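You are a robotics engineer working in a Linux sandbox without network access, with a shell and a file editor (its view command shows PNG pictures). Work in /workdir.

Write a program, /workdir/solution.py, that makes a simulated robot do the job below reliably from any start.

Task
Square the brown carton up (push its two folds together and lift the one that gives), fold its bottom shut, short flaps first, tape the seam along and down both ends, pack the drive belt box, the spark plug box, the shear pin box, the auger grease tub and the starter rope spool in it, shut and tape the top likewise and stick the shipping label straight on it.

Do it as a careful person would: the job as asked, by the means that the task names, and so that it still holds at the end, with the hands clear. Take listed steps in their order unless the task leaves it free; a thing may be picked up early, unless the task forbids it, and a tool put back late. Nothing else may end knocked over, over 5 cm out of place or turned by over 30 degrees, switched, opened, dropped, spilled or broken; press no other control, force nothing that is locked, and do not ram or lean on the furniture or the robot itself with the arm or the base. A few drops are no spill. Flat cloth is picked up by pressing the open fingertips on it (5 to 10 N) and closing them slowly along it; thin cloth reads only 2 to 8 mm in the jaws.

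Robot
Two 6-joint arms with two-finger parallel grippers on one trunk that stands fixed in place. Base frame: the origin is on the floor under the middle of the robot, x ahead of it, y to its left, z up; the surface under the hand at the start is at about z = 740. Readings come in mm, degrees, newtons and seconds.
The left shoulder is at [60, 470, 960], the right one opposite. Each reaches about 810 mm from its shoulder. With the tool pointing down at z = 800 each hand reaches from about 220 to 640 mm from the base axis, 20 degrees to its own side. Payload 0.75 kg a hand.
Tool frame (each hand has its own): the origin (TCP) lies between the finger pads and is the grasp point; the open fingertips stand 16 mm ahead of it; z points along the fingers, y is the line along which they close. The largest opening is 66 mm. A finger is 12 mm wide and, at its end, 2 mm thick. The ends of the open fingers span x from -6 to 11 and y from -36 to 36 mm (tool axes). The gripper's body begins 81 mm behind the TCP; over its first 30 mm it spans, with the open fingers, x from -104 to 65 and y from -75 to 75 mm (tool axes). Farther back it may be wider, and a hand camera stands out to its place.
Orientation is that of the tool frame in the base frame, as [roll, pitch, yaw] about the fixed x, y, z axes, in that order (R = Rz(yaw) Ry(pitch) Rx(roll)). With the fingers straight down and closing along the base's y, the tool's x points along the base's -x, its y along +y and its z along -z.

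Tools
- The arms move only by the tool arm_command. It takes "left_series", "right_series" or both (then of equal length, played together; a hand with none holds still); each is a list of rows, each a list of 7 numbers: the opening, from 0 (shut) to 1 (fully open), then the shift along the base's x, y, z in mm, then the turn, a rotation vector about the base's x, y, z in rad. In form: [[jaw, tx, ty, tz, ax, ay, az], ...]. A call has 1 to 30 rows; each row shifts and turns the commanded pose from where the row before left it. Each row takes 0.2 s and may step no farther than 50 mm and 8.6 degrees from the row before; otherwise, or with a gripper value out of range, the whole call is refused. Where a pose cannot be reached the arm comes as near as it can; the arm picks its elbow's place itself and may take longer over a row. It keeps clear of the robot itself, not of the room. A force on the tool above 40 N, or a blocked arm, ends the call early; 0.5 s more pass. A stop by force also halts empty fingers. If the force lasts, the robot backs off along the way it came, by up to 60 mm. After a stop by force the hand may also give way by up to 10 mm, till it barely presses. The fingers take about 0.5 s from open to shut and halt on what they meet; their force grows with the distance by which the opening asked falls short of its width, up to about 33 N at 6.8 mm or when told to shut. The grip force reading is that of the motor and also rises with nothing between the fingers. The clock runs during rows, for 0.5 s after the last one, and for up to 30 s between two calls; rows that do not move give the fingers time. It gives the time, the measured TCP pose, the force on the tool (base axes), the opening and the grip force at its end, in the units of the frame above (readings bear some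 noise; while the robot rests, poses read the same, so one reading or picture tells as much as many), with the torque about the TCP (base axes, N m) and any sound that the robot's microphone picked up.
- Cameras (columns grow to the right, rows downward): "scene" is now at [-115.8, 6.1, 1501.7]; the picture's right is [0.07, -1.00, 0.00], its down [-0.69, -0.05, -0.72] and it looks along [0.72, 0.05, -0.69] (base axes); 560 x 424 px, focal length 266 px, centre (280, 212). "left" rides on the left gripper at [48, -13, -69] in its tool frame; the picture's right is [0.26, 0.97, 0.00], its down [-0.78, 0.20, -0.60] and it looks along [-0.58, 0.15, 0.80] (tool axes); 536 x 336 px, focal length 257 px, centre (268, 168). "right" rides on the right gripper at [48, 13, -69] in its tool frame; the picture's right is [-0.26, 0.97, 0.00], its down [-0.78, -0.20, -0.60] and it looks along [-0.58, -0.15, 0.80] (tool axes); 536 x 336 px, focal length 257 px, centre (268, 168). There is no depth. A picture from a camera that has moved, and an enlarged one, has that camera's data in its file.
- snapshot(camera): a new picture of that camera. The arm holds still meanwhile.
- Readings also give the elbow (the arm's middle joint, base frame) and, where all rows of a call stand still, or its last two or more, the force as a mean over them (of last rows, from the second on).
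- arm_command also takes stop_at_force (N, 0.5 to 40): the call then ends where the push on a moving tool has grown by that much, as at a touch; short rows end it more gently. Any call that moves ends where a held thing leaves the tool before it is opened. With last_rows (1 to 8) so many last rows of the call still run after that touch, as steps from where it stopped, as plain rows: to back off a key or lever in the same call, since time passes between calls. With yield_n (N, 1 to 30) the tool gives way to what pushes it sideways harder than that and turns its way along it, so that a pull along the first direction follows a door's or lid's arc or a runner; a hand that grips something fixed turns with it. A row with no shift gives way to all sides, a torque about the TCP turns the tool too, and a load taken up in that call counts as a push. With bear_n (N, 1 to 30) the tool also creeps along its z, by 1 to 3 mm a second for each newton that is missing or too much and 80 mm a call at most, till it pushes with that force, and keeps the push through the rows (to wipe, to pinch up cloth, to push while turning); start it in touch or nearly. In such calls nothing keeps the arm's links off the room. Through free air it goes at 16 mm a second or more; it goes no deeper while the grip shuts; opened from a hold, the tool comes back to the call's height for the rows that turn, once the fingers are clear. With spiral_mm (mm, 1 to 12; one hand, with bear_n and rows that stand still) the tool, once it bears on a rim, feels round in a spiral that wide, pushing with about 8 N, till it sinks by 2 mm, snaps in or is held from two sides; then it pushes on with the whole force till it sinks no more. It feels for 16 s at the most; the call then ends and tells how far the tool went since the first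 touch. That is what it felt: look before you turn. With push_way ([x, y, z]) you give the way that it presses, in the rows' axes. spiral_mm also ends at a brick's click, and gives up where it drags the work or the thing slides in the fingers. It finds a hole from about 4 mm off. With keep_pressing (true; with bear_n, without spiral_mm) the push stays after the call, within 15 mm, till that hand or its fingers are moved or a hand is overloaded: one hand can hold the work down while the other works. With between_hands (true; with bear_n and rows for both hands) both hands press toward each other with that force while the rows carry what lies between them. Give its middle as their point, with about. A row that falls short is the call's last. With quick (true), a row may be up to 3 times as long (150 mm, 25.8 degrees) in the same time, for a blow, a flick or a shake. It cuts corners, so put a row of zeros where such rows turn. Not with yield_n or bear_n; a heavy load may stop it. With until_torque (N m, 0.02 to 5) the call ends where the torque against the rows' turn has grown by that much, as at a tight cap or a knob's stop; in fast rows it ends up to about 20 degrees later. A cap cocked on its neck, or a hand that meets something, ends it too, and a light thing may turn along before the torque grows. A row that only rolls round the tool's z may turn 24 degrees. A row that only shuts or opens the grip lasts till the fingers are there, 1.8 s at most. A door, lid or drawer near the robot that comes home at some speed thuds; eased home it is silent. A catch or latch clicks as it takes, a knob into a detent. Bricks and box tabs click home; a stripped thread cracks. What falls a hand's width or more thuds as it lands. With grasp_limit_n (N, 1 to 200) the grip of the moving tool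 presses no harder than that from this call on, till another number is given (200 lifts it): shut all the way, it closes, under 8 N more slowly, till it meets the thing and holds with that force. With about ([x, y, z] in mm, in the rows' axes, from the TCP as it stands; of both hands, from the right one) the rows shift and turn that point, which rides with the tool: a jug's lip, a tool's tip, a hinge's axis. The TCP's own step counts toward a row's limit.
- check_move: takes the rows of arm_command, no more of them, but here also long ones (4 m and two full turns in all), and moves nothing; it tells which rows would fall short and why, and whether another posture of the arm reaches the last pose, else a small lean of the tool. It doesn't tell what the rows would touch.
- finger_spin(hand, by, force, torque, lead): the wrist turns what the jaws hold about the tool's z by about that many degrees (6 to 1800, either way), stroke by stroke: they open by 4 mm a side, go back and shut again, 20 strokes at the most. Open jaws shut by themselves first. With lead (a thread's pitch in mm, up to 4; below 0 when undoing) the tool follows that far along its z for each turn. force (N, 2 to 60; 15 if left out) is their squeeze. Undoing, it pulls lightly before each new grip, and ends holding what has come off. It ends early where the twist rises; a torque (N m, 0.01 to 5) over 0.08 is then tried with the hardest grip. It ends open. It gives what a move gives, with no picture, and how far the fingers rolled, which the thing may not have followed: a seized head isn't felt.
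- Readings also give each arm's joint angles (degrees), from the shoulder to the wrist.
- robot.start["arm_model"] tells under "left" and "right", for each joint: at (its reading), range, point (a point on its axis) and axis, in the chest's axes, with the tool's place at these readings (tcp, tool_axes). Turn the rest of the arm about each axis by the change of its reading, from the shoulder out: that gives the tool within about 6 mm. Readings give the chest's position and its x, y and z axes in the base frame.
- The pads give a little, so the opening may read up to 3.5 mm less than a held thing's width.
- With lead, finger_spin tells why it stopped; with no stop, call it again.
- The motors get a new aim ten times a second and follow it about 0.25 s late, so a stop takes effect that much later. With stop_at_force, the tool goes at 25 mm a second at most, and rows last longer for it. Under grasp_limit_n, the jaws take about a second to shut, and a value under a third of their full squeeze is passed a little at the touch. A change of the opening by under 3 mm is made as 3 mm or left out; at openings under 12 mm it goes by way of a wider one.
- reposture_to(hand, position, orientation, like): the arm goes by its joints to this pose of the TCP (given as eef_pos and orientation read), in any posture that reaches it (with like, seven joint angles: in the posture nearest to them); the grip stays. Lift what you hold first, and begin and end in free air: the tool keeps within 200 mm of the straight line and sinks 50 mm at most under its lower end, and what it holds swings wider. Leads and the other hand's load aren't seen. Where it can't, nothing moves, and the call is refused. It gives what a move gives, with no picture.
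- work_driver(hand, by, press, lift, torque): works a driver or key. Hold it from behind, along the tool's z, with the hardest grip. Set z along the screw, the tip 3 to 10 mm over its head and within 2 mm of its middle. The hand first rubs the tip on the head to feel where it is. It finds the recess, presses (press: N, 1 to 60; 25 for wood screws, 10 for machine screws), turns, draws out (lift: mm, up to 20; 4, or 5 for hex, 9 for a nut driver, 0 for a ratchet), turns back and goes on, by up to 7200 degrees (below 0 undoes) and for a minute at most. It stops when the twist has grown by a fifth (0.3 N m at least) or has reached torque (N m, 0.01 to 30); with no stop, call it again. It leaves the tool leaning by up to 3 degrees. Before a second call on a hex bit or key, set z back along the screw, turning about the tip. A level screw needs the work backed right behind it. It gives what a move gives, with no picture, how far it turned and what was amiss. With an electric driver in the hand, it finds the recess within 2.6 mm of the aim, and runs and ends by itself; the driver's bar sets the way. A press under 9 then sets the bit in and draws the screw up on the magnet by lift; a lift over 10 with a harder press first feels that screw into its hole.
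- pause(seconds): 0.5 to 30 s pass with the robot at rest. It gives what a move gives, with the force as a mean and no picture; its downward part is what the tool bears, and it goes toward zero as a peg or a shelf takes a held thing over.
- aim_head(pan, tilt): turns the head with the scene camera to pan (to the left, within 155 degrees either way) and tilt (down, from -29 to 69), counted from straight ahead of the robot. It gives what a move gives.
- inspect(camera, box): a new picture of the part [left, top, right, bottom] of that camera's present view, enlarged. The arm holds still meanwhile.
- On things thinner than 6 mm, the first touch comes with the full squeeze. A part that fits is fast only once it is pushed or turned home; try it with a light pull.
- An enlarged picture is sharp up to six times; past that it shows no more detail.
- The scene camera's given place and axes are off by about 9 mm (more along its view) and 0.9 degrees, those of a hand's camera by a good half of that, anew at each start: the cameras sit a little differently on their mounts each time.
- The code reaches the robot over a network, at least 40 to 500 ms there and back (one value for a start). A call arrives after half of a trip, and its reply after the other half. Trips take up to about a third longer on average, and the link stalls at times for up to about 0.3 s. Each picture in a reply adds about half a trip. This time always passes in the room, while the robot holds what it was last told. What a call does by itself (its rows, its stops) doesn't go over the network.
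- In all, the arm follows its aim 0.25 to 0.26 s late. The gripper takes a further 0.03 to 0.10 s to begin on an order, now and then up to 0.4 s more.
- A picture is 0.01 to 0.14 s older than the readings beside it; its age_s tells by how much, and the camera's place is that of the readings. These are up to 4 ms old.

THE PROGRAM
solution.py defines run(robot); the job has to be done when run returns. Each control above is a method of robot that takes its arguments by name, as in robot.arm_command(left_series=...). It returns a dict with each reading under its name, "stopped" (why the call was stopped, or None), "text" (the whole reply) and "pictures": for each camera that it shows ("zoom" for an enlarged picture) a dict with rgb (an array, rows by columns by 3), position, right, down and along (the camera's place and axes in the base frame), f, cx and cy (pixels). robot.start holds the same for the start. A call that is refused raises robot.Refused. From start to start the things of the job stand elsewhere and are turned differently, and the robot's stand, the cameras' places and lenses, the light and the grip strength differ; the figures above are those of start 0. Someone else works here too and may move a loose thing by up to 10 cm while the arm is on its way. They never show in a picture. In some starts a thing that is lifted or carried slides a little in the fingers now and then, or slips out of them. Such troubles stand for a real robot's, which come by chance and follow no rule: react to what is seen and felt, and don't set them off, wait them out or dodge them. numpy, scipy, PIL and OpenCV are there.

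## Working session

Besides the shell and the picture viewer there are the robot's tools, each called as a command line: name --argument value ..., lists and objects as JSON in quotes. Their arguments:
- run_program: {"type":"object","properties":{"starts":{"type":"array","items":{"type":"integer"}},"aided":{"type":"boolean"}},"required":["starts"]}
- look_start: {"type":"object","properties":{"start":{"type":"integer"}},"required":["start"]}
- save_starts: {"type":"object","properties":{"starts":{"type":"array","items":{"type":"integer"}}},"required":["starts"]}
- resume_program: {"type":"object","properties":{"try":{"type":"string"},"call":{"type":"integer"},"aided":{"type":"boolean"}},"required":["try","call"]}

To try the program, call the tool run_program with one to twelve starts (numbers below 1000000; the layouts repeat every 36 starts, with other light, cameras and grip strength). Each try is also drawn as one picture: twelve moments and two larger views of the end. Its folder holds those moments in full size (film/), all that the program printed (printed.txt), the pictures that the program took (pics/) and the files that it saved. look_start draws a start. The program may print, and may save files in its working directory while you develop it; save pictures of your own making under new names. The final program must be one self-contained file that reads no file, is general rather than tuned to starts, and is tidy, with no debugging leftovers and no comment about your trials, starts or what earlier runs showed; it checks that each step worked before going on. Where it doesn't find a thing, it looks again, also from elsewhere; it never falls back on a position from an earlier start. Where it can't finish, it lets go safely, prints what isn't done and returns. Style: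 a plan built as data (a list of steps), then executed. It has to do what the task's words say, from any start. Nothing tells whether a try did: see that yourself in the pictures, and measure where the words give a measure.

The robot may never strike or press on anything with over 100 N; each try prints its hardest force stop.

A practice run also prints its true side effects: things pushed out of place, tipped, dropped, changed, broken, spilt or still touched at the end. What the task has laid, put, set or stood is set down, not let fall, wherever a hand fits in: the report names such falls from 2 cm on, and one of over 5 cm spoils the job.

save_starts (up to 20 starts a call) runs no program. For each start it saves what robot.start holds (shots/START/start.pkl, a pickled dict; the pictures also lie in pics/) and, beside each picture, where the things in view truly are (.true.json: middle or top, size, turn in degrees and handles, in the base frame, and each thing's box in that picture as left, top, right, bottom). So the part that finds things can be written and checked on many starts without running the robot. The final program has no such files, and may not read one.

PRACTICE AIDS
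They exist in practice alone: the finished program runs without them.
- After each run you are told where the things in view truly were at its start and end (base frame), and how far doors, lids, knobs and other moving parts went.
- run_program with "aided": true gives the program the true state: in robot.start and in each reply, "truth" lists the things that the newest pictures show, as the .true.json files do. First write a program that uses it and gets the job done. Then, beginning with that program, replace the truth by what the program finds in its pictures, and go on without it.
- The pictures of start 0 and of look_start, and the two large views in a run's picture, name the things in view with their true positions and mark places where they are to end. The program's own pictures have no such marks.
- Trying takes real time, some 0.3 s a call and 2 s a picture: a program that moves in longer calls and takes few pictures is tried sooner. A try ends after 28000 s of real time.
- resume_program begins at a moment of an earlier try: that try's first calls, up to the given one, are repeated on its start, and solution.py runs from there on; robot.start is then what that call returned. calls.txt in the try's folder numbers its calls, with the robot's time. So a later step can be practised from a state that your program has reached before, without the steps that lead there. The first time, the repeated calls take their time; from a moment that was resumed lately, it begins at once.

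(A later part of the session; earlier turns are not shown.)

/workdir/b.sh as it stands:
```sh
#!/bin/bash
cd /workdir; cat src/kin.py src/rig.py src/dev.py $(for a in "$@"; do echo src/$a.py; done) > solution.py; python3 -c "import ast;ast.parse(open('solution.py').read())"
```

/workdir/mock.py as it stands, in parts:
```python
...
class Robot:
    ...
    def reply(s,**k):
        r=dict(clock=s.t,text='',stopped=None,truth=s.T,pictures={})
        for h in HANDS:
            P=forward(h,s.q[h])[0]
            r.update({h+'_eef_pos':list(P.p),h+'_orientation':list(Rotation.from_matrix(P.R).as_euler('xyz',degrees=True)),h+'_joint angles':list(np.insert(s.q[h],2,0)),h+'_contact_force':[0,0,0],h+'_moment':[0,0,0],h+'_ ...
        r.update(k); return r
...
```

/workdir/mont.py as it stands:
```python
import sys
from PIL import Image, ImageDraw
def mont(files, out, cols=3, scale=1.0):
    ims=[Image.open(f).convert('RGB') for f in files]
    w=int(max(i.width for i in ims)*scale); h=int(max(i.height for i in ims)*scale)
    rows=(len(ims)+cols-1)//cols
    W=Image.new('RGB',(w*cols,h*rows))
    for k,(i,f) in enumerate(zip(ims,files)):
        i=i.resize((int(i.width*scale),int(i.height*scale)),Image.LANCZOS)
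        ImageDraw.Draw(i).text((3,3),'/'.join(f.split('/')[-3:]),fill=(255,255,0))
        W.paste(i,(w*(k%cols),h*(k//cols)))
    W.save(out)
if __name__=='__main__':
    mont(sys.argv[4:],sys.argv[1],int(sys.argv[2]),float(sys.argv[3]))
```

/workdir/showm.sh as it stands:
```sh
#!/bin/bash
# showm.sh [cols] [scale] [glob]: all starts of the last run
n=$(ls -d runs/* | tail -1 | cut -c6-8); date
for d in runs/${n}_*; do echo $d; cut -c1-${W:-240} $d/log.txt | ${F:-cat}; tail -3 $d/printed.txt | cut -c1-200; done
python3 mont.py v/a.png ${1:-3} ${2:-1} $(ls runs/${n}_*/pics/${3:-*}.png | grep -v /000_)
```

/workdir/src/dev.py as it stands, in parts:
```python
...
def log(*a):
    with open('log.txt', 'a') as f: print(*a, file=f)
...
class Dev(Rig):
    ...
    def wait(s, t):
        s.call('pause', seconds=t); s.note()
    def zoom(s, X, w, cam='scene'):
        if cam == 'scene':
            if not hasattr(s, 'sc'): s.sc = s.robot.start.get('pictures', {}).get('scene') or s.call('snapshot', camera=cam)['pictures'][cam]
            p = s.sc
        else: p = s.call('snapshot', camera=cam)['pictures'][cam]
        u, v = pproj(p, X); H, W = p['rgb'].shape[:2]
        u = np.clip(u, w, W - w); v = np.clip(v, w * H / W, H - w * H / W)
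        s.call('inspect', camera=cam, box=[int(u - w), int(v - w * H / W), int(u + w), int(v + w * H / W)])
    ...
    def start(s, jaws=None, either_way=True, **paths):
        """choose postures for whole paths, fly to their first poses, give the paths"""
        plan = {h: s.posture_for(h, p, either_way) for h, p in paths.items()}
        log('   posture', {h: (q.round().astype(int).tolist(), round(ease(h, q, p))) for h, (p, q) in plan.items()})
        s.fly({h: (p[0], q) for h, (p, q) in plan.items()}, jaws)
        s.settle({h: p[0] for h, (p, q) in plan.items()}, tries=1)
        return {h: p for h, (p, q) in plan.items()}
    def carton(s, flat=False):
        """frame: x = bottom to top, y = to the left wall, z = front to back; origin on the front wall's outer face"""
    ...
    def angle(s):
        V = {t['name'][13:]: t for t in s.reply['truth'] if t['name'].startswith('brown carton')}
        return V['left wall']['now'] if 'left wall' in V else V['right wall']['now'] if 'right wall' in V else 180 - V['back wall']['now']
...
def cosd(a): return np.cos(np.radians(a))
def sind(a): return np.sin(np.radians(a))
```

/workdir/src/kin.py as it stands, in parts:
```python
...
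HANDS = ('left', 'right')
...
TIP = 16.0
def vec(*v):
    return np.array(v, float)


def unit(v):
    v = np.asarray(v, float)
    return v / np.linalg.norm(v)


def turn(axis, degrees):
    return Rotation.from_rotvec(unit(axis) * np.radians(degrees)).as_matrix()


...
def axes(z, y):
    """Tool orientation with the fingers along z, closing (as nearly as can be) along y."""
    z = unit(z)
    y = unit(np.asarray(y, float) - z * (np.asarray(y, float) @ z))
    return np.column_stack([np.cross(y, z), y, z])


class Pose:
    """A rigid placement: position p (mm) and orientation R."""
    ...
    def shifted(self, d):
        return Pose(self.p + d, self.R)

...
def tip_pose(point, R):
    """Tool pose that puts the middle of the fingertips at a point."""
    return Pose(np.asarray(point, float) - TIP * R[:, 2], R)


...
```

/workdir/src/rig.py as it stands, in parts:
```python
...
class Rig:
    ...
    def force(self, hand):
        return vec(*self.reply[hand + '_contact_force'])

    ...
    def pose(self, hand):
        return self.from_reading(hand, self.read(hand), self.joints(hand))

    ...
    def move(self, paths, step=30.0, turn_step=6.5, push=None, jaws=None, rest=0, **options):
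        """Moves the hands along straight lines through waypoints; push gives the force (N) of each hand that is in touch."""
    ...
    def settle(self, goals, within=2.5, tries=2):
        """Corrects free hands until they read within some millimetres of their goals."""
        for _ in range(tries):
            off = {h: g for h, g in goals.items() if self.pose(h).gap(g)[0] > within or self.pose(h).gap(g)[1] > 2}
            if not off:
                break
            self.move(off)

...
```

View /workdir/v/a.png

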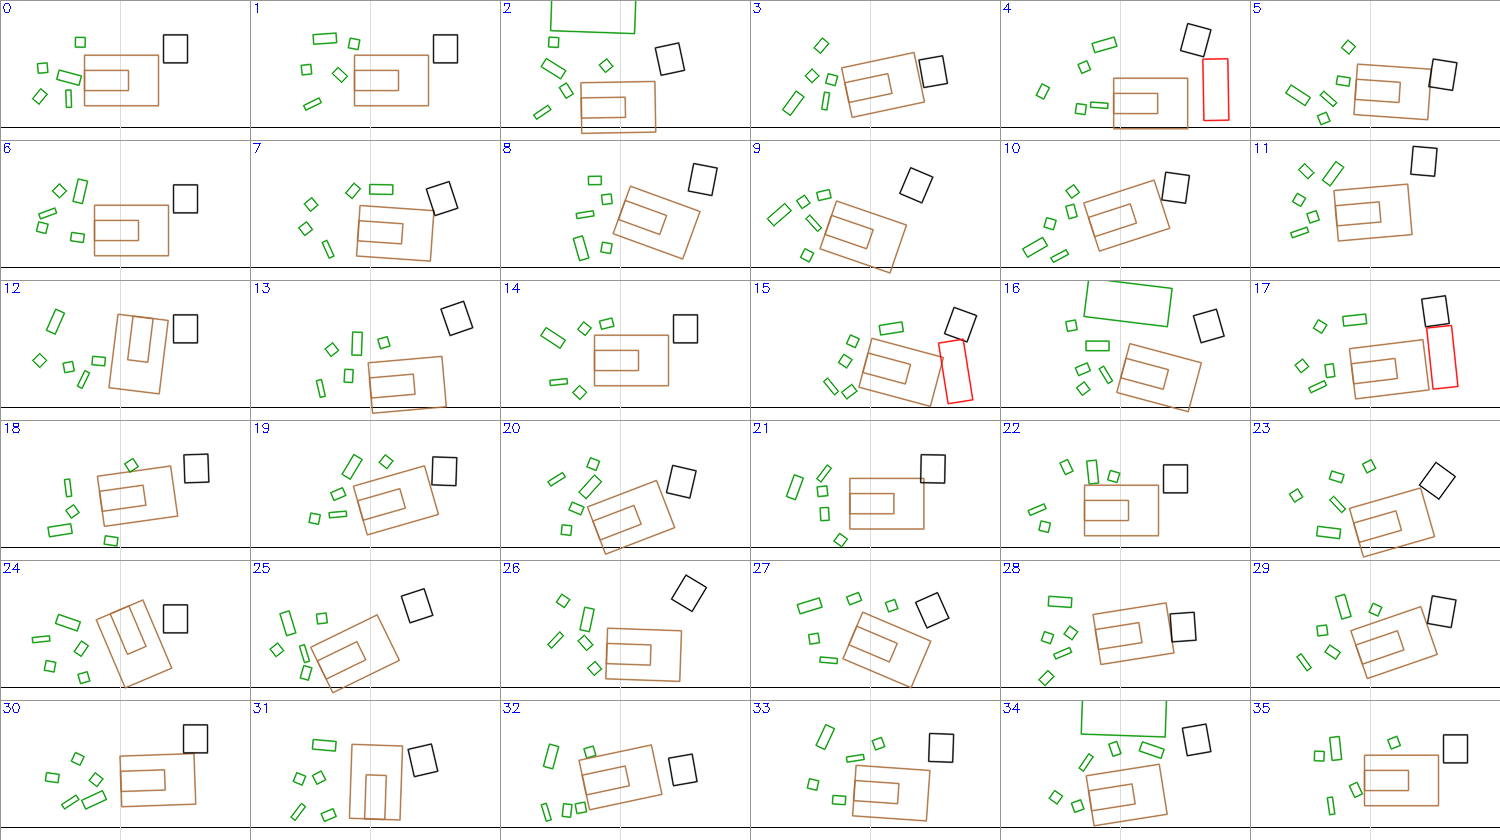

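View /workdir/start0/pics/000_scene.png

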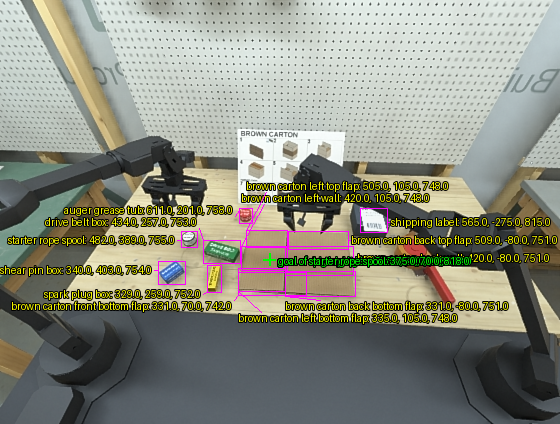

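```bash
cd /workdir; cat > src/e9.py <<'E'
def run(robot):
    b = Dev(robot); b.wait(0.5)
    for la, ld, ax, up in ((45, 38, 'u', 0), (45, 40, 'n', 0), (45, 38, 'u', 5), (35, 25, 'u', 0), (35, 38, 'u', 0), (25, 40, 'n', 0)):
        C = b.carton(True); n, u = C.R[:, 0], C.R[:, 1]
        P = lambda f, s, z: C @ vec(f, s, z)
        RL = axes(-u * sind(la) - Z * cosd(la), u); RR = axes(u * sind(ld) - Z * cosd(ld), u)
        if ax == 'n':
            RR = axes(u * sind(ld) - Z * cosd(ld), n)
            if RR[2, 0] > 0: RR = axes(u * sind(ld) - Z * cosd(ld), -n)
        A = lambda s, z: tip_pose(P(0, s, z), RL)
        D = lambda s, z: tip_pose(P(0, s, z), RR)
        b.tag = f'VAR {la} {ld} {ax} {up}'
        b.start(jaws={'left': 0, 'right': 0}, either_way=False, left=[A(126, 40)], right=[D(-276, 40)])
        b.tag = 'down'
        b.move({'left': A(126, 0), 'right': D(-276, 0 + 4 * (ax == 'n'))}, step=12)
        b.move({}, push={'left': -4 * Z, 'right': -4 * Z}, rest=2)
        if up: b.move({'right': b.pose('right').shifted(up * Z)}, rest=2)
        b.tag = 'in'
        b.move({'left': b.pose('left').shifted(-14 * u), 'right': b.pose('right').shifted(16 * u)}, step=6, push={'left': -3 * Z - 8 * u, 'right': -(0 if up else 1) * Z + 8 * u})
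        L, R = b.pose('left'), b.pose('right')
        for F, z in ((12, 8), (12, 25), (16, 25), (20, 25), (24, 25), (28, 25), (32, 25)):
            b.tag = f'F{F} z{z}'
            b.move({'left': L, 'right': R.shifted(z * Z + u * z * z / 740)}, step=6, rest=2, push={'left': -F * u - (1 + F * z / 370) * Z, 'right': F * u + F * z / 370 * Z})
            if b.angle() > 5 or b.reply['stopped']: break
        log('RESULT', la, ld, ax, up, 'F', F, 'z', z, 'angle', b.angle(), b.force('left'), b.force('right'))
        b.tag = 'release'
        b.move({'left': L, 'right': R}, step=6, push={'left': -5 * u - Z, 'right': 5 * u})
        b.move({'left': A(130, 10), 'right': D(-280, 10)}, step=10)
        b.move({'left': A(130, 50), 'right': D(-280, 50)})
E
./b.sh e9; python3 mock.py 7;python3 mock.py 22
```

```text
time 144 tags 16
time 144 tags 16
```

run_program --starts '[7,22]' --aided true

```text
start 7: the program ran to its end; ended at 141 s after 90 calls; force stops 5, the hardest at 40 N; side effects: spares is still touched; picture: runs/032_start7/film.png
truly, at the start (base frame, mm): brown carton middle [361.0, -49.0, 742.0], turned -94.0 degrees; drive belt box middle [575.0, -54.0, 753.0], turned -91.0 degrees; brown carton inside top [317.0, -46.0, 818.0], turned -94.0 degrees; spark plug box middle [276.0, 212.0, 752.0], turned 24.0 degrees; shear pin box middle [568.0, 87.0, 754.0], turned -40.0 degrees; auger grease tub middle [379.0, 324.0, 758.0], turned 127.0 degrees; starter rope spool middle [500.0, 297.0, 755.0], turned 39.0 degrees; shipping label middle [517.0, -362.0, 815.0], turned -72.0 degrees; brown carton back wall middle [351.0, -199.0, 751.0], turned to 178.0 degrees (shut 90.0, open 0.0); brown carton left wall middle [363.0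, -14.0, 748.0], turned to 2.0 degrees (shut 90.0, open 0.0); brown carton front bottom flap middle [272.0, -43.0, 742.0], turned to 0.0 degrees (shut 90.0, open 0.0); brown carton back bottom flap middle [262.0, -193.0, 751.0], turned to 0.0 degrees (shut 90.0, open 0.0); brown carton left bottom flap middle [279.0, -8.0, 748.0], turned to 0.0 degrees (shut 90.0, open 0.0); brown carton front top flap middle [450.0, -55.0, 742.0], turned to 0.0 degrees (shut 90.0, open 0.0); brown carton back top flap middle [439.0, -205.0, 751.0], turned to 0.0 degrees (shut 90.0, open 0.0); brown carton left top flap middle [448.0, -20.0, 748.0], turned to 0.0 degrees (shut 90.0, open 0.0)
truly, at the end (base frame, mm): brown carton middle [361.0, -37.0, 808.0], turned -88.0 degrees; drive belt box middle [575.0, -54.0, 753.0], turned -91.0 degrees; brown carton inside top [316.0, -60.0, 881.0], turned -88.0 degrees; spark plug box middle [276.0, 212.0, 752.0], turned 24.0 degrees; shear pin box middle [568.0, 87.0, 754.0], turned -40.0 degrees; auger grease tub middle [379.0, 324.0, 758.0], turned 127.0 degrees; starter rope spool middle [500.0, 297.0, 755.0], turned 39.0 degrees; shipping label middle [517.0, -362.0, 815.0], turned -72.0 degrees; brown carton left wall middle [359.0, -5.0, 824.0], turned to 2.0 degrees (shut 90.0, open 0.0); brown carton left bottom flap middle [274.0, -9.0, 823.0], turned to -0.1 degrees (shut 90.0, open 0.0); brown carton left top flap middle [444.0, -2.0, 825.0], turned to 0.0 degrees (shut 90.0, open 0.0); brown carton right wall middle [368.0, -216.0, 760.0], turned to 2.0 degrees (shut 90.0, open 0.0); brown carton front bottom flap middle [272.0, -41.0, 807.0], turned to 0.4 degrees (shut 90.0, open 0.0); brown carton front top flap middle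 [449.0, -34.0, 809.0], turned to 0.3 degrees (shut 90.0, open 0.0); brown carton right bottom flap middle [283.0, -219.0, 759.0], turned to 0.4 degrees (shut 90.0, open 0.0); brown carton back wall middle [366.0, -184.0, 776.0], turned to 178.0 degrees (shut 90.0, open 0.0)
truly, parts that move: brown carton back wall turns from 90 (shut) to 0 (open) degrees: 178 at the start, 178 to 178 on the way, 178 at the end; brown carton left wall turns from 90 (shut) to 0 (open) degrees: 2 at the start, 2 to 2 on the way, 2 at the end; brown carton front bottom flap turns from 90 (shut) to 0 (open) degrees: 0 at the start, 0 to 0.5 on the way, 0.4 at the end; brown carton back bottom flap turns from 90 (shut) to 0 (open) degrees: 0 at the start, 0 to 0 on the way, 0 at the end; brown carton left bottom flap turns from 90 (shut) to 0 (open) degrees: 0 at the start, -0.1 to 0 on the way, -0.1 at the end; brown carton front top flap turns from 90 (shut) to 0 (open) degrees: 0 at the start, 0 to 0.3 on the way, 0.3 at the end; brown carton back top flap turns from 90 (shut) to 0 (open) degrees: 0 at the start, -1.4 to 0.1 on the way, -1.1 at the end; brown carton left top flap turns from 90 (shut) to 0 (open) degrees: 0 at the start, 0 to 0 on the way, 0 at the end

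start 22: the program ran to its end; ended at 113 s after 75 calls; force stops 0; side effects: none; picture: runs/032_start22/film.png
truly, at the start (base frame, mm): drive belt box middle [562.0, 139.0, 753.0], turned -174.0 degrees; brown carton inside top [325.0, 70.0, 818.0], turned -90.0 degrees; spark plug box middle [374.0, 417.0, 752.0], turned 113.0 degrees; shear pin box middle [587.0, 270.0, 754.0], turned -155.0 degrees; auger grease tub middle [540.0, 34.0, 758.0], turned -16.0 degrees; starter rope spool middle [289.0, 379.0, 755.0], turned -103.0 degrees; shipping label middle [515.0, -275.0, 815.0], turned -90.0 degrees; brown carton back bottom flap middle [281.0, -80.0, 751.0], turned to 0.0 degrees (shut 90.0, open 0.0); brown carton back wall middle [370.0, -80.0, 751.0], turned to 178.0 degrees (shut 90.0, open 0.0); brown carton front bottom flap middle [281.0, 70.0, 742.0], turned to 0.0 degrees (shut 90.0, open 0.0); brown carton left bottom flap middle [285.0, 105.0, 748.0], turned to 0.0 degrees (shut 90.0, open 0.0); brown carton back top flap middle [459.0, -80.0, 751.0], turned to 0.0 degrees (shut 90.0, open 0.0); brown carton left wall middle [370.0, 105.0, 748.0], turned to 2.0 degrees (shut 90.0, open 0.0); brown carton front top flap middle [459.0, 70.0, 742.0], turned to 0.0 degrees (shut 90.0, open 0.0); brown carton left top flap middle [455.0, 105.0, 748.0], turned to 0.0 degrees (shut 90.0, open 0.0); label feeder middle [541.0, -275.0, 777.0], turned -90.0 degrees
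truly, at the end (base frame, mm): drive belt box middle [562.0, 139.0, 753.0], turned -174.0 degrees; brown carton inside top [327.0, 137.0, 818.0], turned -92.0 degrees; spark plug box middle [374.0, 417.0, 752.0], turned 113.0 degrees; shear pin box middle [587.0, 270.0, 754.0], turned -155.0 degrees; auger grease tub middle [540.0, 34.0, 758.0], turned -16.0 degrees; starter rope spool middle [289.0, 379.0, 755.0], turned -103.0 degrees; shipping label middle [515.0, -275.0, 815.0], turned -90.0 degrees; brown carton left wall middle [373.0, 171.0, 748.0], turned to 2.0 degrees (shut 90.0, open 0.0); brown carton right wall middle [365.0, -50.0, 744.0], turned to 2.0 degrees (shut 90.0, open 0.0); brown carton left top flap middle [458.0, 168.0, 748.0], turned to 0.2 degrees (shut 90.0, open 0.0); brown carton right bottom flap middle [280.0, -46.0, 744.0], turned to 0.0 degrees (shut 90.0, open 0.0); brown carton left bottom flap middle [288.0, 174.0, 748.0], turned to -0.4 degrees (shut 90.0, open 0.0); brown carton back wall middle [366.0, -14.0, 751.0], turned to 178.0 degrees (shut 90.0, open 0.0); brown carton right top flap middle [450.0, -52.0, 744.0], turned to -0.0 degrees (shut 90.0, open 0.0); brown carton front top flap middle [461.0, 132.0, 742.0], turned to -0.0 degrees (shut 90.0, open 0.0); brown carton back bottom flap middle [278.0, -11.0, 751.0], turned to 0.1 degrees (shut 90.0, open 0.0)
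truly, parts that move: brown carton back bottom flap turns from 90 (shut) to 0 (open) degrees: 0 at the start, 0 to 0.1 on the way, 0.1 at the end; brown carton back wall turns from 90 (shut) to 0 (open) degrees: 178 at the start, 172.1 to 178 on the way, 178 at the end; brown carton front bottom flap turns from 90 (shut) to 0 (open) degrees: 0 at the start, 0 to 1 on the way, 0.7 at the end; brown carton left bottom flap turns from 90 (shut) to 0 (open) degrees: 0 at the start, -0.6 to 0.1 on the way, -0.4 at the end; brown carton back top flap turns from 90 (shut) to 0 (open) degrees: 0 at the start, 0 to 0.2 on the way, 0.2 at the end; brown carton left wall turns from 90 (shut) to 0 (open) degrees: 2 at the start, 2 to 7.9 on the way, 2 at the end; brown carton front top flap turns from 90 (shut) to 0 (open) degrees: 0 at the start, -0.1 to 0 on the way, -0 at the end; brown carton left top flap turns from 90 (shut) to 0 (open) degrees: 0 at the start, 0 to 0.2 on the way, 0.2 at the end
```

```bash
cd /workdir; for d in runs/032_*; do echo $d; grep -B2 RESULT $d/log.txt | cut -c1-200; done
```

```text
runs/032_start22
#12 t18 F28 z25 |l 369 192 747 e 3 0 -1 F -1 26 -3 w0 |r 376 -194 780 e 6 2 3 F 0 -25 -2 w0
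#13 t19 F32 z25 |l 369 192 747 e 3 0 -1 F -2 30 -3 w0 |r 376 -194 782 e 7 2 5 F 1 -29 -1 w0
RESULT 45 38 u 0 F 32 z 25 angle 2.0 [-1.7 30.4 -2.8] [  0.6 -29.1  -1.1]
--
#22 t35 F12 z8 |l 363 197 749 e 0 -1 0 F -3 11 0 w0 |r 371 -192 762 e 1 1 -1 F -1 -10 -3 w0 || LW=4
#23 t36 F12 z25 |l 364 197 749 e 0 -1 0 F -2 10 0 w0 |r 371 -192 780 e 1 1 1 F 4 -7 -3 w0 || LW=6
RESULT 45 40 n 0 F 12 z 25 angle 5.8 [-2.4  9.9  0.3] [ 3.7 -7.2 -3.2]
--
#32 t50 F12 z8 |l 365 205 748 e 0 -2 0 F -3 11 2 w0 |r 374 -184 765 e 2 1 -1 F 0 -10 -4 w0 || LW=5
#33 t52 F12 z25 |l 366 205 748 e 1 -2 0 F -4 10 5 w0 |r 375 -182 784 e 3 2 2 F 4 -7 -2 w0 || LW=8
RESULT 45 38 u 5 F 12 z 25 angle 7.9 [-4.3 10.   5.3] [ 4.  -6.6 -2.4]
--
#46 t71 F28 z25 |l 368 209 749 e 5 0 0 F -1 26 -4 w0 |r 378 -173 780 e 5 2 2 F 0 -26 -1 w0
#47 t72 F32 z25 |l 368 210 749 e 5 0 0 F -2 32 -4 w0 |r 379 -172 781 e 6 2 2 F -1 -33 0 w0
RESULT 35 25 u 0 F 32 z 25 angle 2.0 [-2.  32.3 -4. ] [ -0.9 -32.9   0.4]
--
#61 t92 F28 z25 |l 369 231 749 e 3 0 0 F -1 29 0 w0 |r 365 -155 778 e 6 2 2 F -2 -30 -1 w0
#62 t94 F32 z25 |l 369 231 749 e 4 0 0 F -2 32 1 w0 |r 367 -155 779 e 8 2 3 F 0 -33 0 w0
RESULT 35 38 u 0 F 32 z 25 angle 2.0 [-1.9 31.6  0.6] [ -0.3 -33.1   0.3]
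--
#71 t107 F12 z8 |l 375 249 752 e 2 -1 0 F 2 10 -1 w0 |r 351 -139 762 e 3 0 -1 F -1 -12 -3 w0 || LW=5
#72 t109 F12 z25 |l 375 248 752 e 2 -1 0 F 1 8 0 w0 |r 352 -138 781 e 4 1 0 F 3 -6 -3 w0 || LW=6
RESULT 25 40 n 0 F 12 z 25 angle 5.6 [ 0.7  8.1 -0.2] [ 2.7 -6.  -3.3]
runs/032_start7
#12 t18 F28 z25 |l 359 62 765 e -14 -19 7 F -1 1 -2 w0 |r 337 -311 783 e -5 13 5 F 1 0 -3 w0
#13 t20 F32 z25 |l 358 59 767 e -16 -22 8 F -2 1 -2 w0 |r 338 -309 784 e -4 15 6 F -2 -1 -2 w0
RESULT 45 38 u 0 F 32 z 25 angle 2.0 [-1.7  0.9 -1.9] [-2.4 -1.1 -1.8]
--
#26 t42 F28 z25 |l 354 57 764 e -15 -21 8 F 0 2 -3 w0 |r 343 -316 786 e -3 14 5 F -2 1 -1 w0
#27 t44 F32 z25 |l 351 54 765 e -18 -24 9 F 0 1 -2 w0 |r 343 -314 786 e -4 15 5 F 0 -1 -4 w0
RESULT 45 40 n 0 F 32 z 25 angle 2.0 [-0.5  1.1 -2. ] [-0.4 -0.8 -3.6]
--
#42 t66 F28 z25 |l 352 52 765 e -14 -20 9 F 0 1 -3 w0 |r 341 -320 784 e -4 14 4 F 1 0 -3 w0
#43 t68 F32 z25 |l 350 49 767 e -16 -24 11 F 0 0 -3 w0 |r 341 -319 785 e -3 16 5 F 0 1 -3 w0
RESULT 45 38 u 5 F 32 z 25 angle 2.0 [-0.4 -0.2 -3.2] [-0.1  1.1 -3.2]
--
#57 t89 F28 z25 |l 349 41 766 e -12 -18 9 F 1 -2 -4 w0 |r 343 -330 783 e -3 15 3 F 0 0 -4 w0 ||  car 353 -73 742 y-91 t0
#58 t90 F32 z25 |l 348 39 767 e -13 -19 11 F 0 0 -3 w0 |r 342 -327 783 e -4 18 4 F 0 0 -2 w0
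RESULT 35 25 u 0 F 32 z 25 angle 2.0 [-0.2 -0.4 -3. ] [-0.1 -0.3 -2.4]
--
#72 t112 F28 z25 |l 359 48 759 e 1 -3 3 F -3 27 -1 w0 |r 347 -343 776 e 0 -1 1 F -4 -25 -2 w0
#73 t113 F32 z25 |l 359 48 759 e 2 -3 3 F -3 32 -1 w0 |r 347 -342 777 e 0 -1 1 F -5 -27 -1 w0 ||  car 355 -72 751 y-92 t3
RESULT 35 38 u 0 F 32 z 25 angle 2.0 [-3.1 31.6 -0.8] [ -5.  -27.3  -1.1]
--
#86 t136 F28 z25 |l 343 58 804 e -8 -16 6 F -2 8 0 w0 |r 357 -318 787 e -4 15 6 F 0 0 -2 w0 ||  car 346 -58 774 y-89 t8
#87 t137 F32 z25 |l 343 57 804 e -9 -17 6 F -4 11 1 w0 |r 356 -316 787 e -5 17 6 F 1 0 -4 w0 ||  car 345 -59 774 y-89 t8
RESULT 25 40 n 0 F 32 z 25 angle 2.0 [-4.3 10.8  1.3] [ 0.6  0.2 -3.9]
```

```bash
cd /workdir; cat > src/e10.py <<'E'
def square(b):
    C = b.carton(True); n, u = C.R[:, 0], C.R[:, 1]
    P = lambda f, s, z: C @ vec(f, s, z)
    RL = lambda a: axes(-u * sind(a) - Z * cosd(a), u)
    RR = lambda a: axes(u * sind(a) - Z * cosd(a), u)
    hook = lambda p, a, w=66: Pose(p - RR(a) @ vec(0, -w / 2, TIP), RR(a))
    b.tag = 'above'
    b.start(jaws={'left': 0, 'right': 66}, either_way=False, left=[tip_pose(P(0, 126, 40), RL(25))], right=[hook(P(0, -276, 40), 20)])
    b.tag = 'down'
    b.move({'left': tip_pose(P(0, 126, 0), RL(25)), 'right': hook(P(0, -276, 0), 20)}, step=12)
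    b.move({}, push={'left': -4 * Z, 'right': -4 * Z}, rest=2)
    b.move({'right': b.pose('right').shifted(7.5 * Z)}, rest=2)
    b.tag = 'in'
    b.move({'left': b.pose('left').shifted(-14 * u), 'right': b.pose('right').shifted(16 * u)}, step=6, push={'left': -3 * Z - 8 * u, 'right': 8 * u})
    A = b.pose('left') @ vec(0, 0, TIP); D = b.pose('right') @ vec(0, -33, TIP)
    slide = lambda t: -0.7 * 150 * (1 - cosd(min(t, 86))) * u
    at = lambda t: D + 150 * (u * (1 - cosd(t)) + Z * (sind(t) - sind(2))) + slide(t)
    def toward(t):
        return unit(u * (220 + 150 * cosd(t)) - Z * 150 * sind(t))
    lean = lambda t: np.interp(t, [20, 90], [20, 25])
    b.tag = 'lift'
    for t, F in ((6, 12), (12, 12), (22, 10), (35, 7), (50, 5), (68, 5), (86, 5)):
        b.tag = f't{t}'
        b.move({'left': tip_pose(A + slide(t) + Z * (t > 20) * 2, RL(np.interp(t, [30, 75], [25, 36]))), 'right': hook(at(t), lean(t))}, step=8,
               push={'left': -F * u * toward(t) @ u * u, 'right': F * toward(t)})
    b.zoom(P(0, -100, 60), 100)
    b.tag = 'bear'
    b.move({}, push={'right': 4 * u - 14 * Z}, rest=2)
    b.tag = 'left out'
    b.move({'left': b.pose('left').shifted(70 * u + 30 * Z)})
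    b.move({'left': b.pose('left').shifted(90 * u + 120 * Z)})
    for t in (95, 105, 120, 135):
        b.tag = f't{t}'
        b.move({'right': hook(at(t), 25)}, step=8, push={'right': 4 * u * (t < 110) - 14 * Z})
    b.zoom(P(0, -100, 60), 100)
    b.tag = 'back'
    b.move({'right': [hook(at(t), 25) for t in (120, 105, 90, 75)]}, step=12, push={'right': 0 * Z})
    b.move({'right': b.pose('right').shifted(-20 * u + 50 * Z)})
    b.zoom(P(0, -100, 60), 100)
def run(robot):
    b = Dev(robot); b.wait(0.5)
    square(b)
E
sed -i 's/-F \* u \* toward(t) @ u \* u/-F * (toward(t) @ u) * u/' src/e10.py; ./b.sh e10; python3 mock.py 7;python3 mock.py 22
```

```text
time 36 tags 17
time 36 tags 17
```

run_program --starts '[7,22]' --aided true

```text
start 7: the program ran to its end; ended at 38 s after 26 calls; force stops 3, the hardest at 46 N; side effects: none; picture: runs/033_start7/film.png
truly, at the start (base frame, mm): brown carton middle [361.0, -49.0, 742.0], turned -94.0 degrees; drive belt box middle [575.0, -54.0, 753.0], turned -91.0 degrees; brown carton inside top [317.0, -46.0, 818.0], turned -94.0 degrees; spark plug box middle [276.0, 212.0, 752.0], turned 24.0 degrees; shear pin box middle [568.0, 87.0, 754.0], turned -40.0 degrees; auger grease tub middle [379.0, 324.0, 758.0], turned 127.0 degrees; starter rope spool middle [500.0, 297.0, 755.0], turned 39.0 degrees; shipping label middle [517.0, -362.0, 815.0], turned -72.0 degrees; brown carton back wall middle [351.0, -199.0, 751.0], turned to 178.0 degrees (shut 90.0, open 0.0); brown carton left wall middle [363.0, -14.0, 748.0], turned to 2.0 degrees (shut 90.0, open 0.0); brown carton front bottom flap middle [272.0, -43.0, 742.0], turned to 0.0 degrees (shut 90.0, open 0.0); brown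 carton back bottom flap middle [262.0, -193.0, 751.0], turned to 0.0 degrees (shut 90.0, open 0.0); brown carton left bottom flap middle [279.0, -8.0, 748.0], turned to 0.0 degrees (shut 90.0, open 0.0); brown carton front top flap middle [450.0, -55.0, 742.0], turned to 0.0 degrees (shut 90.0, open 0.0); brown carton back top flap middle [439.0, -205.0, 751.0], turned to 0.0 degrees (shut 90.0, open 0.0); brown carton left top flap middle [448.0, -20.0, 748.0], turned to 0.0 degrees (shut 90.0, open 0.0)
truly, at the end (base frame, mm): brown carton middle [366.0, -64.0, 742.0], turned -96.0 degrees; drive belt box middle [575.0, -54.0, 753.0], turned -91.0 degrees; brown carton inside top [322.0, -59.0, 818.0], turned -96.0 degrees; spark plug box middle [276.0, 212.0, 752.0], turned 24.0 degrees; shear pin box middle [568.0, 87.0, 754.0], turned -40.0 degrees; auger grease tub middle [379.0, 324.0, 758.0], turned 127.0 degrees; starter rope spool middle [500.0, 297.0, 755.0], turned 39.0 degrees; shipping label middle [517.0, -362.0, 815.0], turned -72.0 degrees; brown carton back wall middle [349.0, -213.0, 752.0], turned to 177.4 degrees (shut 90.0, open 0.0); brown carton back top flap middle [438.0, -223.0, 752.0], turned to 0.0 degrees (shut 90.0, open 0.0); brown carton back bottom flap middle [261.0, -203.0, 752.0], turned to 0.0 degrees (shut 90.0, open 0.0); label feeder middle [542.0, -354.0, 777.0], turned -72.0 degrees; brown carton left wall middle [370.0, -29.0, 749.0], turned to 2.6 degrees (shut 90.0, open 0.0); brown carton left bottom flap middle [286.0, -20.0, 749.0], turned to 0.0 degrees (shut 90.0, open 0.0); brown carton left top flap middle [455.0, -39.0, 749.0], turned to 0.0 degrees (shut 90.0, open 0.0); brown carton front top flap middle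 [454.0, -74.0, 742.0], turned to 0.0 degrees (shut 90.0, open 0.0)
truly, parts that move: brown carton back wall turns from 90 (shut) to 0 (open) degrees: 178 at the start, 158.3 to 178 on the way, 177.4 at the end; brown carton left wall turns from 90 (shut) to 0 (open) degrees: 2 at the start, 2 to 21.7 on the way, 2.6 at the end; brown carton front bottom flap turns from 90 (shut) to 0 (open) degrees: 0 at the start, 0 to 0 on the way, 0 at the end; brown carton back bottom flap turns from 90 (shut) to 0 (open) degrees: 0 at the start, 0 to 0 on the way, 0 at the end; brown carton left bottom flap turns from 90 (shut) to 0 (open) degrees: 0 at the start, 0 to 0 on the way, 0 at the end; brown carton front top flap turns from 90 (shut) to 0 (open) degrees: 0 at the start, 0 to 0 on the way, 0 at the end; brown carton back top flap turns from 90 (shut) to 0 (open) degrees: 0 at the start, 0 to 0 on the way, 0 at the end; brown carton left top flap turns from 90 (shut) to 0 (open) degrees: 0 at the start, 0 to 0 on the way, 0 at the end

start 22: the program ran to its end; ended at 35 s after 26 calls; force stops 0; side effects: none; picture: runs/033_start22/film.png
truly, at the start (base frame, mm): drive belt box middle [562.0, 139.0, 753.0], turned -174.0 degrees; brown carton inside top [325.0, 70.0, 818.0], turned -90.0 degrees; spark plug box middle [374.0, 417.0, 752.0], turned 113.0 degrees; shear pin box middle [587.0, 270.0, 754.0], turned -155.0 degrees; auger grease tub middle [540.0, 34.0, 758.0], turned -16.0 degrees; starter rope spool middle [289.0, 379.0, 755.0], turned -103.0 degrees; shipping label middle [515.0, -275.0, 815.0], turned -90.0 degrees; brown carton back bottom flap middle [281.0, -80.0, 751.0], turned to 0.0 degrees (shut 90.0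, open 0.0); brown carton back wall middle [370.0, -80.0, 751.0], turned to 178.0 degrees (shut 90.0, open 0.0); brown carton front bottom flap middle [281.0, 70.0, 742.0], turned to 0.0 degrees (shut 90.0, open 0.0); brown carton left bottom flap middle [285.0, 105.0, 748.0], turned to 0.0 degrees (shut 90.0, open 0.0); brown carton back top flap middle [459.0, -80.0, 751.0], turned to 0.0 degrees (shut 90.0, open 0.0); brown carton left wall middle [370.0, 105.0, 748.0], turned to 2.0 degrees (shut 90.0, open 0.0); brown carton front top flap middle [459.0, 70.0, 742.0], turned to 0.0 degrees (shut 90.0, open 0.0); brown carton left top flap middle [455.0, 105.0, 748.0], turned to 0.0 degrees (shut 90.0, open 0.0); label feeder middle [541.0, -275.0, 777.0], turned -90.0 degrees
truly, at the end (base frame, mm): brown carton middle [377.0, -34.0, 742.0], turned -90.0 degrees; drive belt box middle [562.0, 139.0, 753.0], turned -174.0 degrees; spark plug box middle [374.0, 417.0, 752.0], turned 113.0 degrees; shear pin box middle [587.0, 270.0, 754.0], turned -155.0 degrees; auger grease tub middle [540.0, 34.0, 758.0], turned -16.0 degrees; starter rope spool middle [289.0, 379.0, 755.0], turned -103.0 degrees; shipping label middle [515.0, -275.0, 815.0], turned -90.0 degrees; brown carton back wall middle [377.0, -54.0, 894.0], turned to 97.8 degrees (shut 90.0, open 0.0); brown carton back bottom flap middle [288.0, -54.0, 894.0], turned to 0.0 degrees (shut 90.0, open 0.0); brown carton back top flap middle [466.0, -54.0, 894.0], turned to 0.0 degrees (shut 90.0, open 0.0); brown carton right wall middle [378.0, -156.0, 818.0], turned to 82.2 degrees (shut 90.0, open 0.0); brown carton right bottom flap middle [293.0, -156.0, 818.0], turned to -0.0 degrees (shut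 90.0, open 0.0); brown carton right top flap middle [462.0, -155.0, 818.0], turned to -0.0 degrees (shut 90.0, open 0.0); brown carton left wall middle [377.0, 68.0, 818.0], turned to 82.2 degrees (shut 90.0, open 0.0); brown carton left top flap middle [462.0, 68.0, 818.0], turned to 0.0 degrees (shut 90.0, open 0.0); brown carton left bottom flap middle [292.0, 68.0, 818.0], turned to 0.0 degrees (shut 90.0, open 0.0)
truly, parts that move: brown carton back bottom flap turns from 90 (shut) to 0 (open) degrees: 0 at the start, 0 to 0 on the way, 0 at the end; brown carton back wall turns from 90 (shut) to 0 (open) degrees: 178 at the start, 45 to 178 on the way, 97.8 at the end; brown carton front bottom flap turns from 90 (shut) to 0 (open) degrees: 0 at the start, 0 to 0.1 on the way, 0.1 at the end; brown carton left bottom flap turns from 90 (shut) to 0 (open) degrees: 0 at the start, 0 to 0 on the way, 0 at the end; brown carton back top flap turns from 90 (shut) to 0 (open) degrees: 0 at the start, 0 to 0 on the way, 0 at the end; brown carton left wall turns from 90 (shut) to 0 (open) degrees: 2 at the start, 2 to 135 on the way, 82.2 at the end; brown carton front top flap turns from 90 (shut) to 0 (open) degrees: 0 at the start, 0 to 0.1 on the way, 0.1 at the end; brown carton left top flap turns from 90 (shut) to 0 (open) degrees: 0 at the start, 0 to 0 on the way, 0 at the end
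```

```bash
cd /workdir; ./showm.sh 3 0.8
```

```text
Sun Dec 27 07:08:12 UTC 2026
runs/033_start22
#0 t0 start || 
#1 t1 start
   posture {'left': ([31, 23, 118, 43, 32, -5], 24), 'right': ([36, 23, 113, 29, 35, 13], 27)}
#2 t4 above |l 365 206 794 e -5 3 -1 F 0 0 1 w0 |r 366 -183 808 e -4 -3 2 F 4 3 -2 w66
#3 t5 above |l 369 204 793 e -1 1 -2 F -4 2 2 w0 |r 369 -181 806 e -1 0 0 F -4 -3 2 w66
#4 t6 down |l 370 203 756 e 0 1 1 F -3 2 3 w0 |r 370 -182 767 e 0 -1 0 F -4 -3 4 w66
#5 t8 down |l 369 205 752 e -2 2 -4 F 3 0 2 w0 |r 370 -182 766 e 1 0 0 F 1 1 12 w65
#6 t9 down |r 372 -182 772 e 1 0 -2 F 0 0 -4 w66
#7 t10 in |l 368 190 751 e 0 -1 0 F -4 8 8 w0 |r 370 -161 776 e -1 6 4 F -4 -4 2 w66
#8 t11 t6 |l 372 187 753 e 4 -2 2 F 0 12 -1 w0 |r 371 -161 783 e 0 -1 -3 F 0 -13 -3 w66 || LW=5
#9 t12 t12 |l 372 187 752 e 4 -1 1 F -2 12 0 w0 |r 371 -159 798 e 1 0 -3 F 0 -11 -3 w66 || LW=9
#10 t14 t22 |l 372 184 754 e 4 1 1 F -4 12 -2 w0 |r 372 -159 824 e 1 -2 -2 F -1 -12 -2 w66 || LW=14
#11 t15 t35 |l 368 172 752 e 0 1 -1 F -4 8 2 w0 |r 372 -152 856 e 2 1 -1 F -2 -5 -2 w66 || LW=35
#12 t17 t50 |l 369 154 751 e 1 1 -2 F -4 6 2 w0 |r 371 -144 885 e 1 1 -1 F 1 -4 -2 w66 || LW=50
#13 t18 t68 |l 368 127 749 e 0 1 -3 F -2 6 2 w0 |r 372 -132 909 e 2 1 -2 F -1 -3 0 w66 || LW=68
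#14 t20 t86 |l 370 96 749 e 2 1 -3 F -4 8 5 w0 |r 371 -118 921 e 0 3 -1 F -4 -5 0 w66 || LW=87
#16 t21 bear |r 370 -118 920 e 0 2 -2 F 5 -1 20 w65 || LW=88 RW=88 car 373 -24 742 y-92 t0
#17 t22 left out |l 369 164 776 e 0 -1 -3 F 3 -3 -4 w0 || LW=87 RW=87 car 373 -24 742 y-92 t0
#18 t24 left out |l 370 250 898 e 1 -3 2 F 2 -1 -3 w0
#19 t25 t95 |r 371 -95 919 e 0 2 -2 F 1 -2 14 w65 || LW=96 RW=96 car 373 -24 742 y-92 t0
#20 t27 t105 |r 372 -70 915 e 2 2 -3 F 2 0 14 w64 || LW=106 RW=106 car 373 -24 742 y-92 t0
#21 t28 t120 |r 366 -38 881 e -4 -3 -21 F -3 -3 3 w66 || LW=133 RW=133 car 374 -55 742 y-92 t0
#22 t30 t135 |r 375 -10 878 e 4 -6 0 F -5 -13 21 w66 || LW=135 RW=135 car 381 -31 742 y-90 t0
#24 t34 back |r 372 -126 921 e 2 3 4 F 4 3 2 w66 || LW=88 RW=88 car 377 -34 742 y-90 t0
#25 t35 back |r 375 -144 970 e 2 2 -1 F 1 0 -2 w66 || LW=82 RW=82 car 377 -34 742 y-90 t0
runs/033_start7
#0 t0 start ||  car 361 -49 742 y-94 t0
#1 t1 start
   posture {'left': ([44, 33, 99, 34, 36, 14], 28), 'right': ([20, 13, 132, 36, 32, -6], 24)}
#2 t4 above |l 367 87 794 e -4 3 -1 F 1 -1 3 w0 |r 339 -301 811 e -4 -2 5 F 4 1 -3 w66
#3 t5 above |l 370 84 794 e -1 1 -1 F -5 4 1 w0 |r 343 -300 806 e 0 -1 -1 F -4 -3 2 w66
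#4 t7 down |l 371 83 757 e 1 -1 2 F -1 2 2 w0 |r 344 -297 767 e 1 2 0 F 0 -1 5 w66
#5 t8 down |l 372 82 757 e 1 -1 -1 F -1 -1 14 w0 |r 344 -298 767 e 0 -1 -1 F 2 2 15 w65
#6 t9 down |r 344 -299 773 e 0 -1 -2 F 1 1 -4 w66
#7 t11 in |l 373 70 757 e 3 2 0 F -5 14 12 w0 |r 345 -281 774 e 0 3 1 F -4 -8 2 w66 ||  car 362 -47 742 y-94 t0
#8 t12 t6 |l 375 68 758 e 2 -1 1 F -2 15 -1 w0 |r 344 -281 784 e -1 -1 -1 F -2 -11 -4 w66 ||  car 363 -49 746 y-94 t1
#9 t13 t12 |l 376 67 759 e 3 -1 2 F -4 17 0 w0 |r 345 -282 798 e -1 -2 -2 F 0 -13 -4 w66 ||  car 364 -50 750 y-94 t3
#10 t15 t22 |l 376 65 757 e 3 2 -2 F -4 16 5 w0 |r 347 -281 823 e 1 -3 -2 F -1 -10 -4 w66 ||  car 364 -51 756 y-94 t8
#11 t16 t35 |l 378 61 757 e 6 10 -2 F -8 29 14 w0 |r 347 -279 852 e 1 -6 -4 F -1 -12 -1 w66 ||  car 366 -54 765 y-94 t12
#12 t17 t50 |l 379 59 757 e 8 25 -1 F -1 2 5 w0 |r 351 -278 864 e 4 -13 -20 F 1 -1 1 w66 STOP stopped in row 3 (left hand): the force on the tool passed its limit at 46 N (the readings ||  car 368 -56 768 y-94 t14
#13 t19 t68 |l 381 54 757 e 12 47 -1 F 0 3 7 w0 |r 351 -280 871 e 4 -26 -38 F -1 -5 4 w66 STOP stopped in row 4 (left hand): the force on the tool passed its limit at 42 N (the readings || LW=12 car 369 -63 762 y-94 t11
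#14 t20 t86 |l 383 50 757 e 16 75 -1 F 1 -1 1 w0 |r 350 -278 875 e 1 -37 -45 F 2 -2 2 w66 STOP stopped in row 4 (left hand): the force on the tool passed its limit at 40 N (the readings || LW=22 car 369 -67 757 y-95 t8
#16 t22 bear |r 340 -282 861 e -9 -4 -14 F -1 -3 2 w66 || LW=18 car 366 -67 755 y-97 t7
#17 t23 left out |l 387 119 785 e -1 -1 -2 F 3 -2 -3 w0 || LW=3 car 366 -64 742 y-96 t0
#18 t25 left out |l 395 208 905 e 2 -1 0 F 3 -1 -2 w0 ||  car 366 -64 742 y-96 t0 gun 380 -515 769 y2 t0
#19 t28 t95 |r 342 -222 902 e -8 -4 -19 F 0 0 -4 w66 || LW=3 car 366 -64 742 y-96 t0
#20 t29 t105 |r 344 -197 897 e -8 -5 -19 F -4 -3 1 w66
#21 t31 t120 |r 346 -165 878 e -8 -9 -23 F -4 -3 0 w66
#22 t33 t135 |r 347 -135 852 e -10 -10 -25 F -4 -4 1 w66
#24 t37 back |r 348 -249 910 e 0 0 -6 F 5 2 -1 w66
#25 t38 back |r 346 -269 954 e 0 0 -6 F 0 0 -4 w66
```

View /workdir/v/a.png

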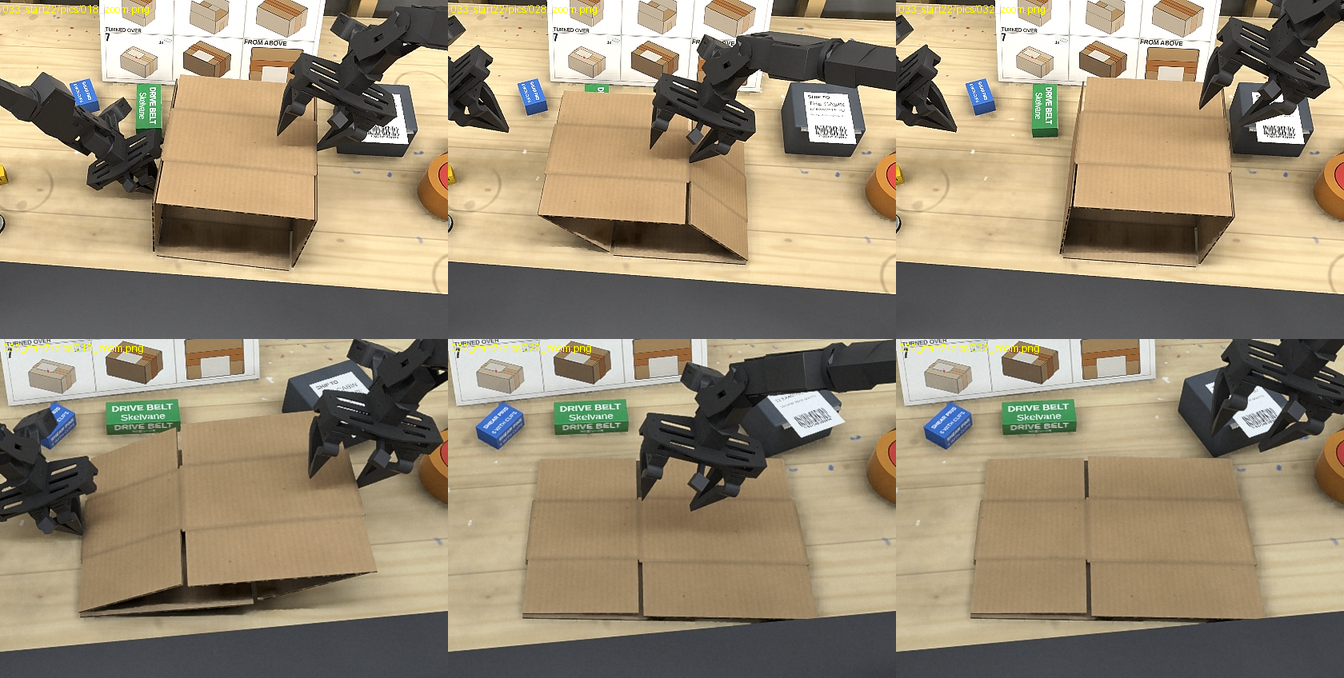

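```bash
cd /workdir; cat > src/e11.py <<'E'
def centre(b):
    C = b.carton(); t = b.angle()
    return Pose(C @ vec(0, -75 * cosd(t), 3.2 + 75 * sind(t)), C.R)
def tumble(b):
    C = centre(b); n, u = C.R[:, 0], C.R[:, 1]
    side = {'left': 1, 'right': -1}
    def hand(h, p, elevation, roll, out=0):
        s = side[h]
        R = turn(u, roll) @ axes(-s * u, Z * s)
        R = turn(n, s * elevation) @ R
        return tip_pose(p + s * u * (113.2 + out), R)
    c0 = C.p + 10 * Z; c1 = vec(C.p[0], C.p[1], 740 + 175); c2 = vec(C.p[0], C.p[1], 740 + 127)
    keys = [(c0 + 80 * Z, 35, 0, 35), (c0, 35, 0, 15), (c0, 35, 0, 0), (c1, 10, 0, 0), (c1, 10, 45, 0), (c1, 10, 90, 0), (c2, 20, 90, 0), (c2, 20, 90, 25), (c2 + 100 * Z, 20, 90, 50)]
    b.tag = 'above'
    P = b.start(jaws={'left': 0, 'right': 0}, **{h: [hand(h, *k) for k in keys] for h in HANDS})
    b.tag = 'down'
    b.move({h: P[h][1] for h in HANDS}); b.settle({h: P[h][1] for h in HANDS})
    b.tag = 'squeeze'
    F = {h: -12 * side[h] * u for h in HANDS}
    b.move({h: P[h][2] for h in HANDS}, step=5, push=F, rest=2)
    off = {h: (b.pose(h).p - P[h][2].p) @ u * u for h in HANDS}
    log(off)
    for i, tag in ((3, 'lift'), (4, 'r45'), (5, 'r90'), (6, 'lower')):
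        b.tag = tag
        b.move({h: P[h][i].shifted(off[h]) for h in HANDS}, step=15, push=F)
        if i == 4: b.zoom(c1, 120)
    b.tag = 'out'
    b.move({h: P[h][7] for h in HANDS}, step=8)
    b.move({h: P[h][8] for h in HANDS})
    b.zoom(c1, 120)
def run(robot):
    b = Dev(robot); b.wait(0.5)
    b.move({'right': b.pose('right').shifted(-80 * Y + 20 * Z)})
    tumble(b)
E
./b.sh e11; python3 mock.py 22
```

```text
down {'l.table': 10, 'r.table': 10}
squeeze {'l.table': 10, 'r.table': 10}
time 21 tags 9
```

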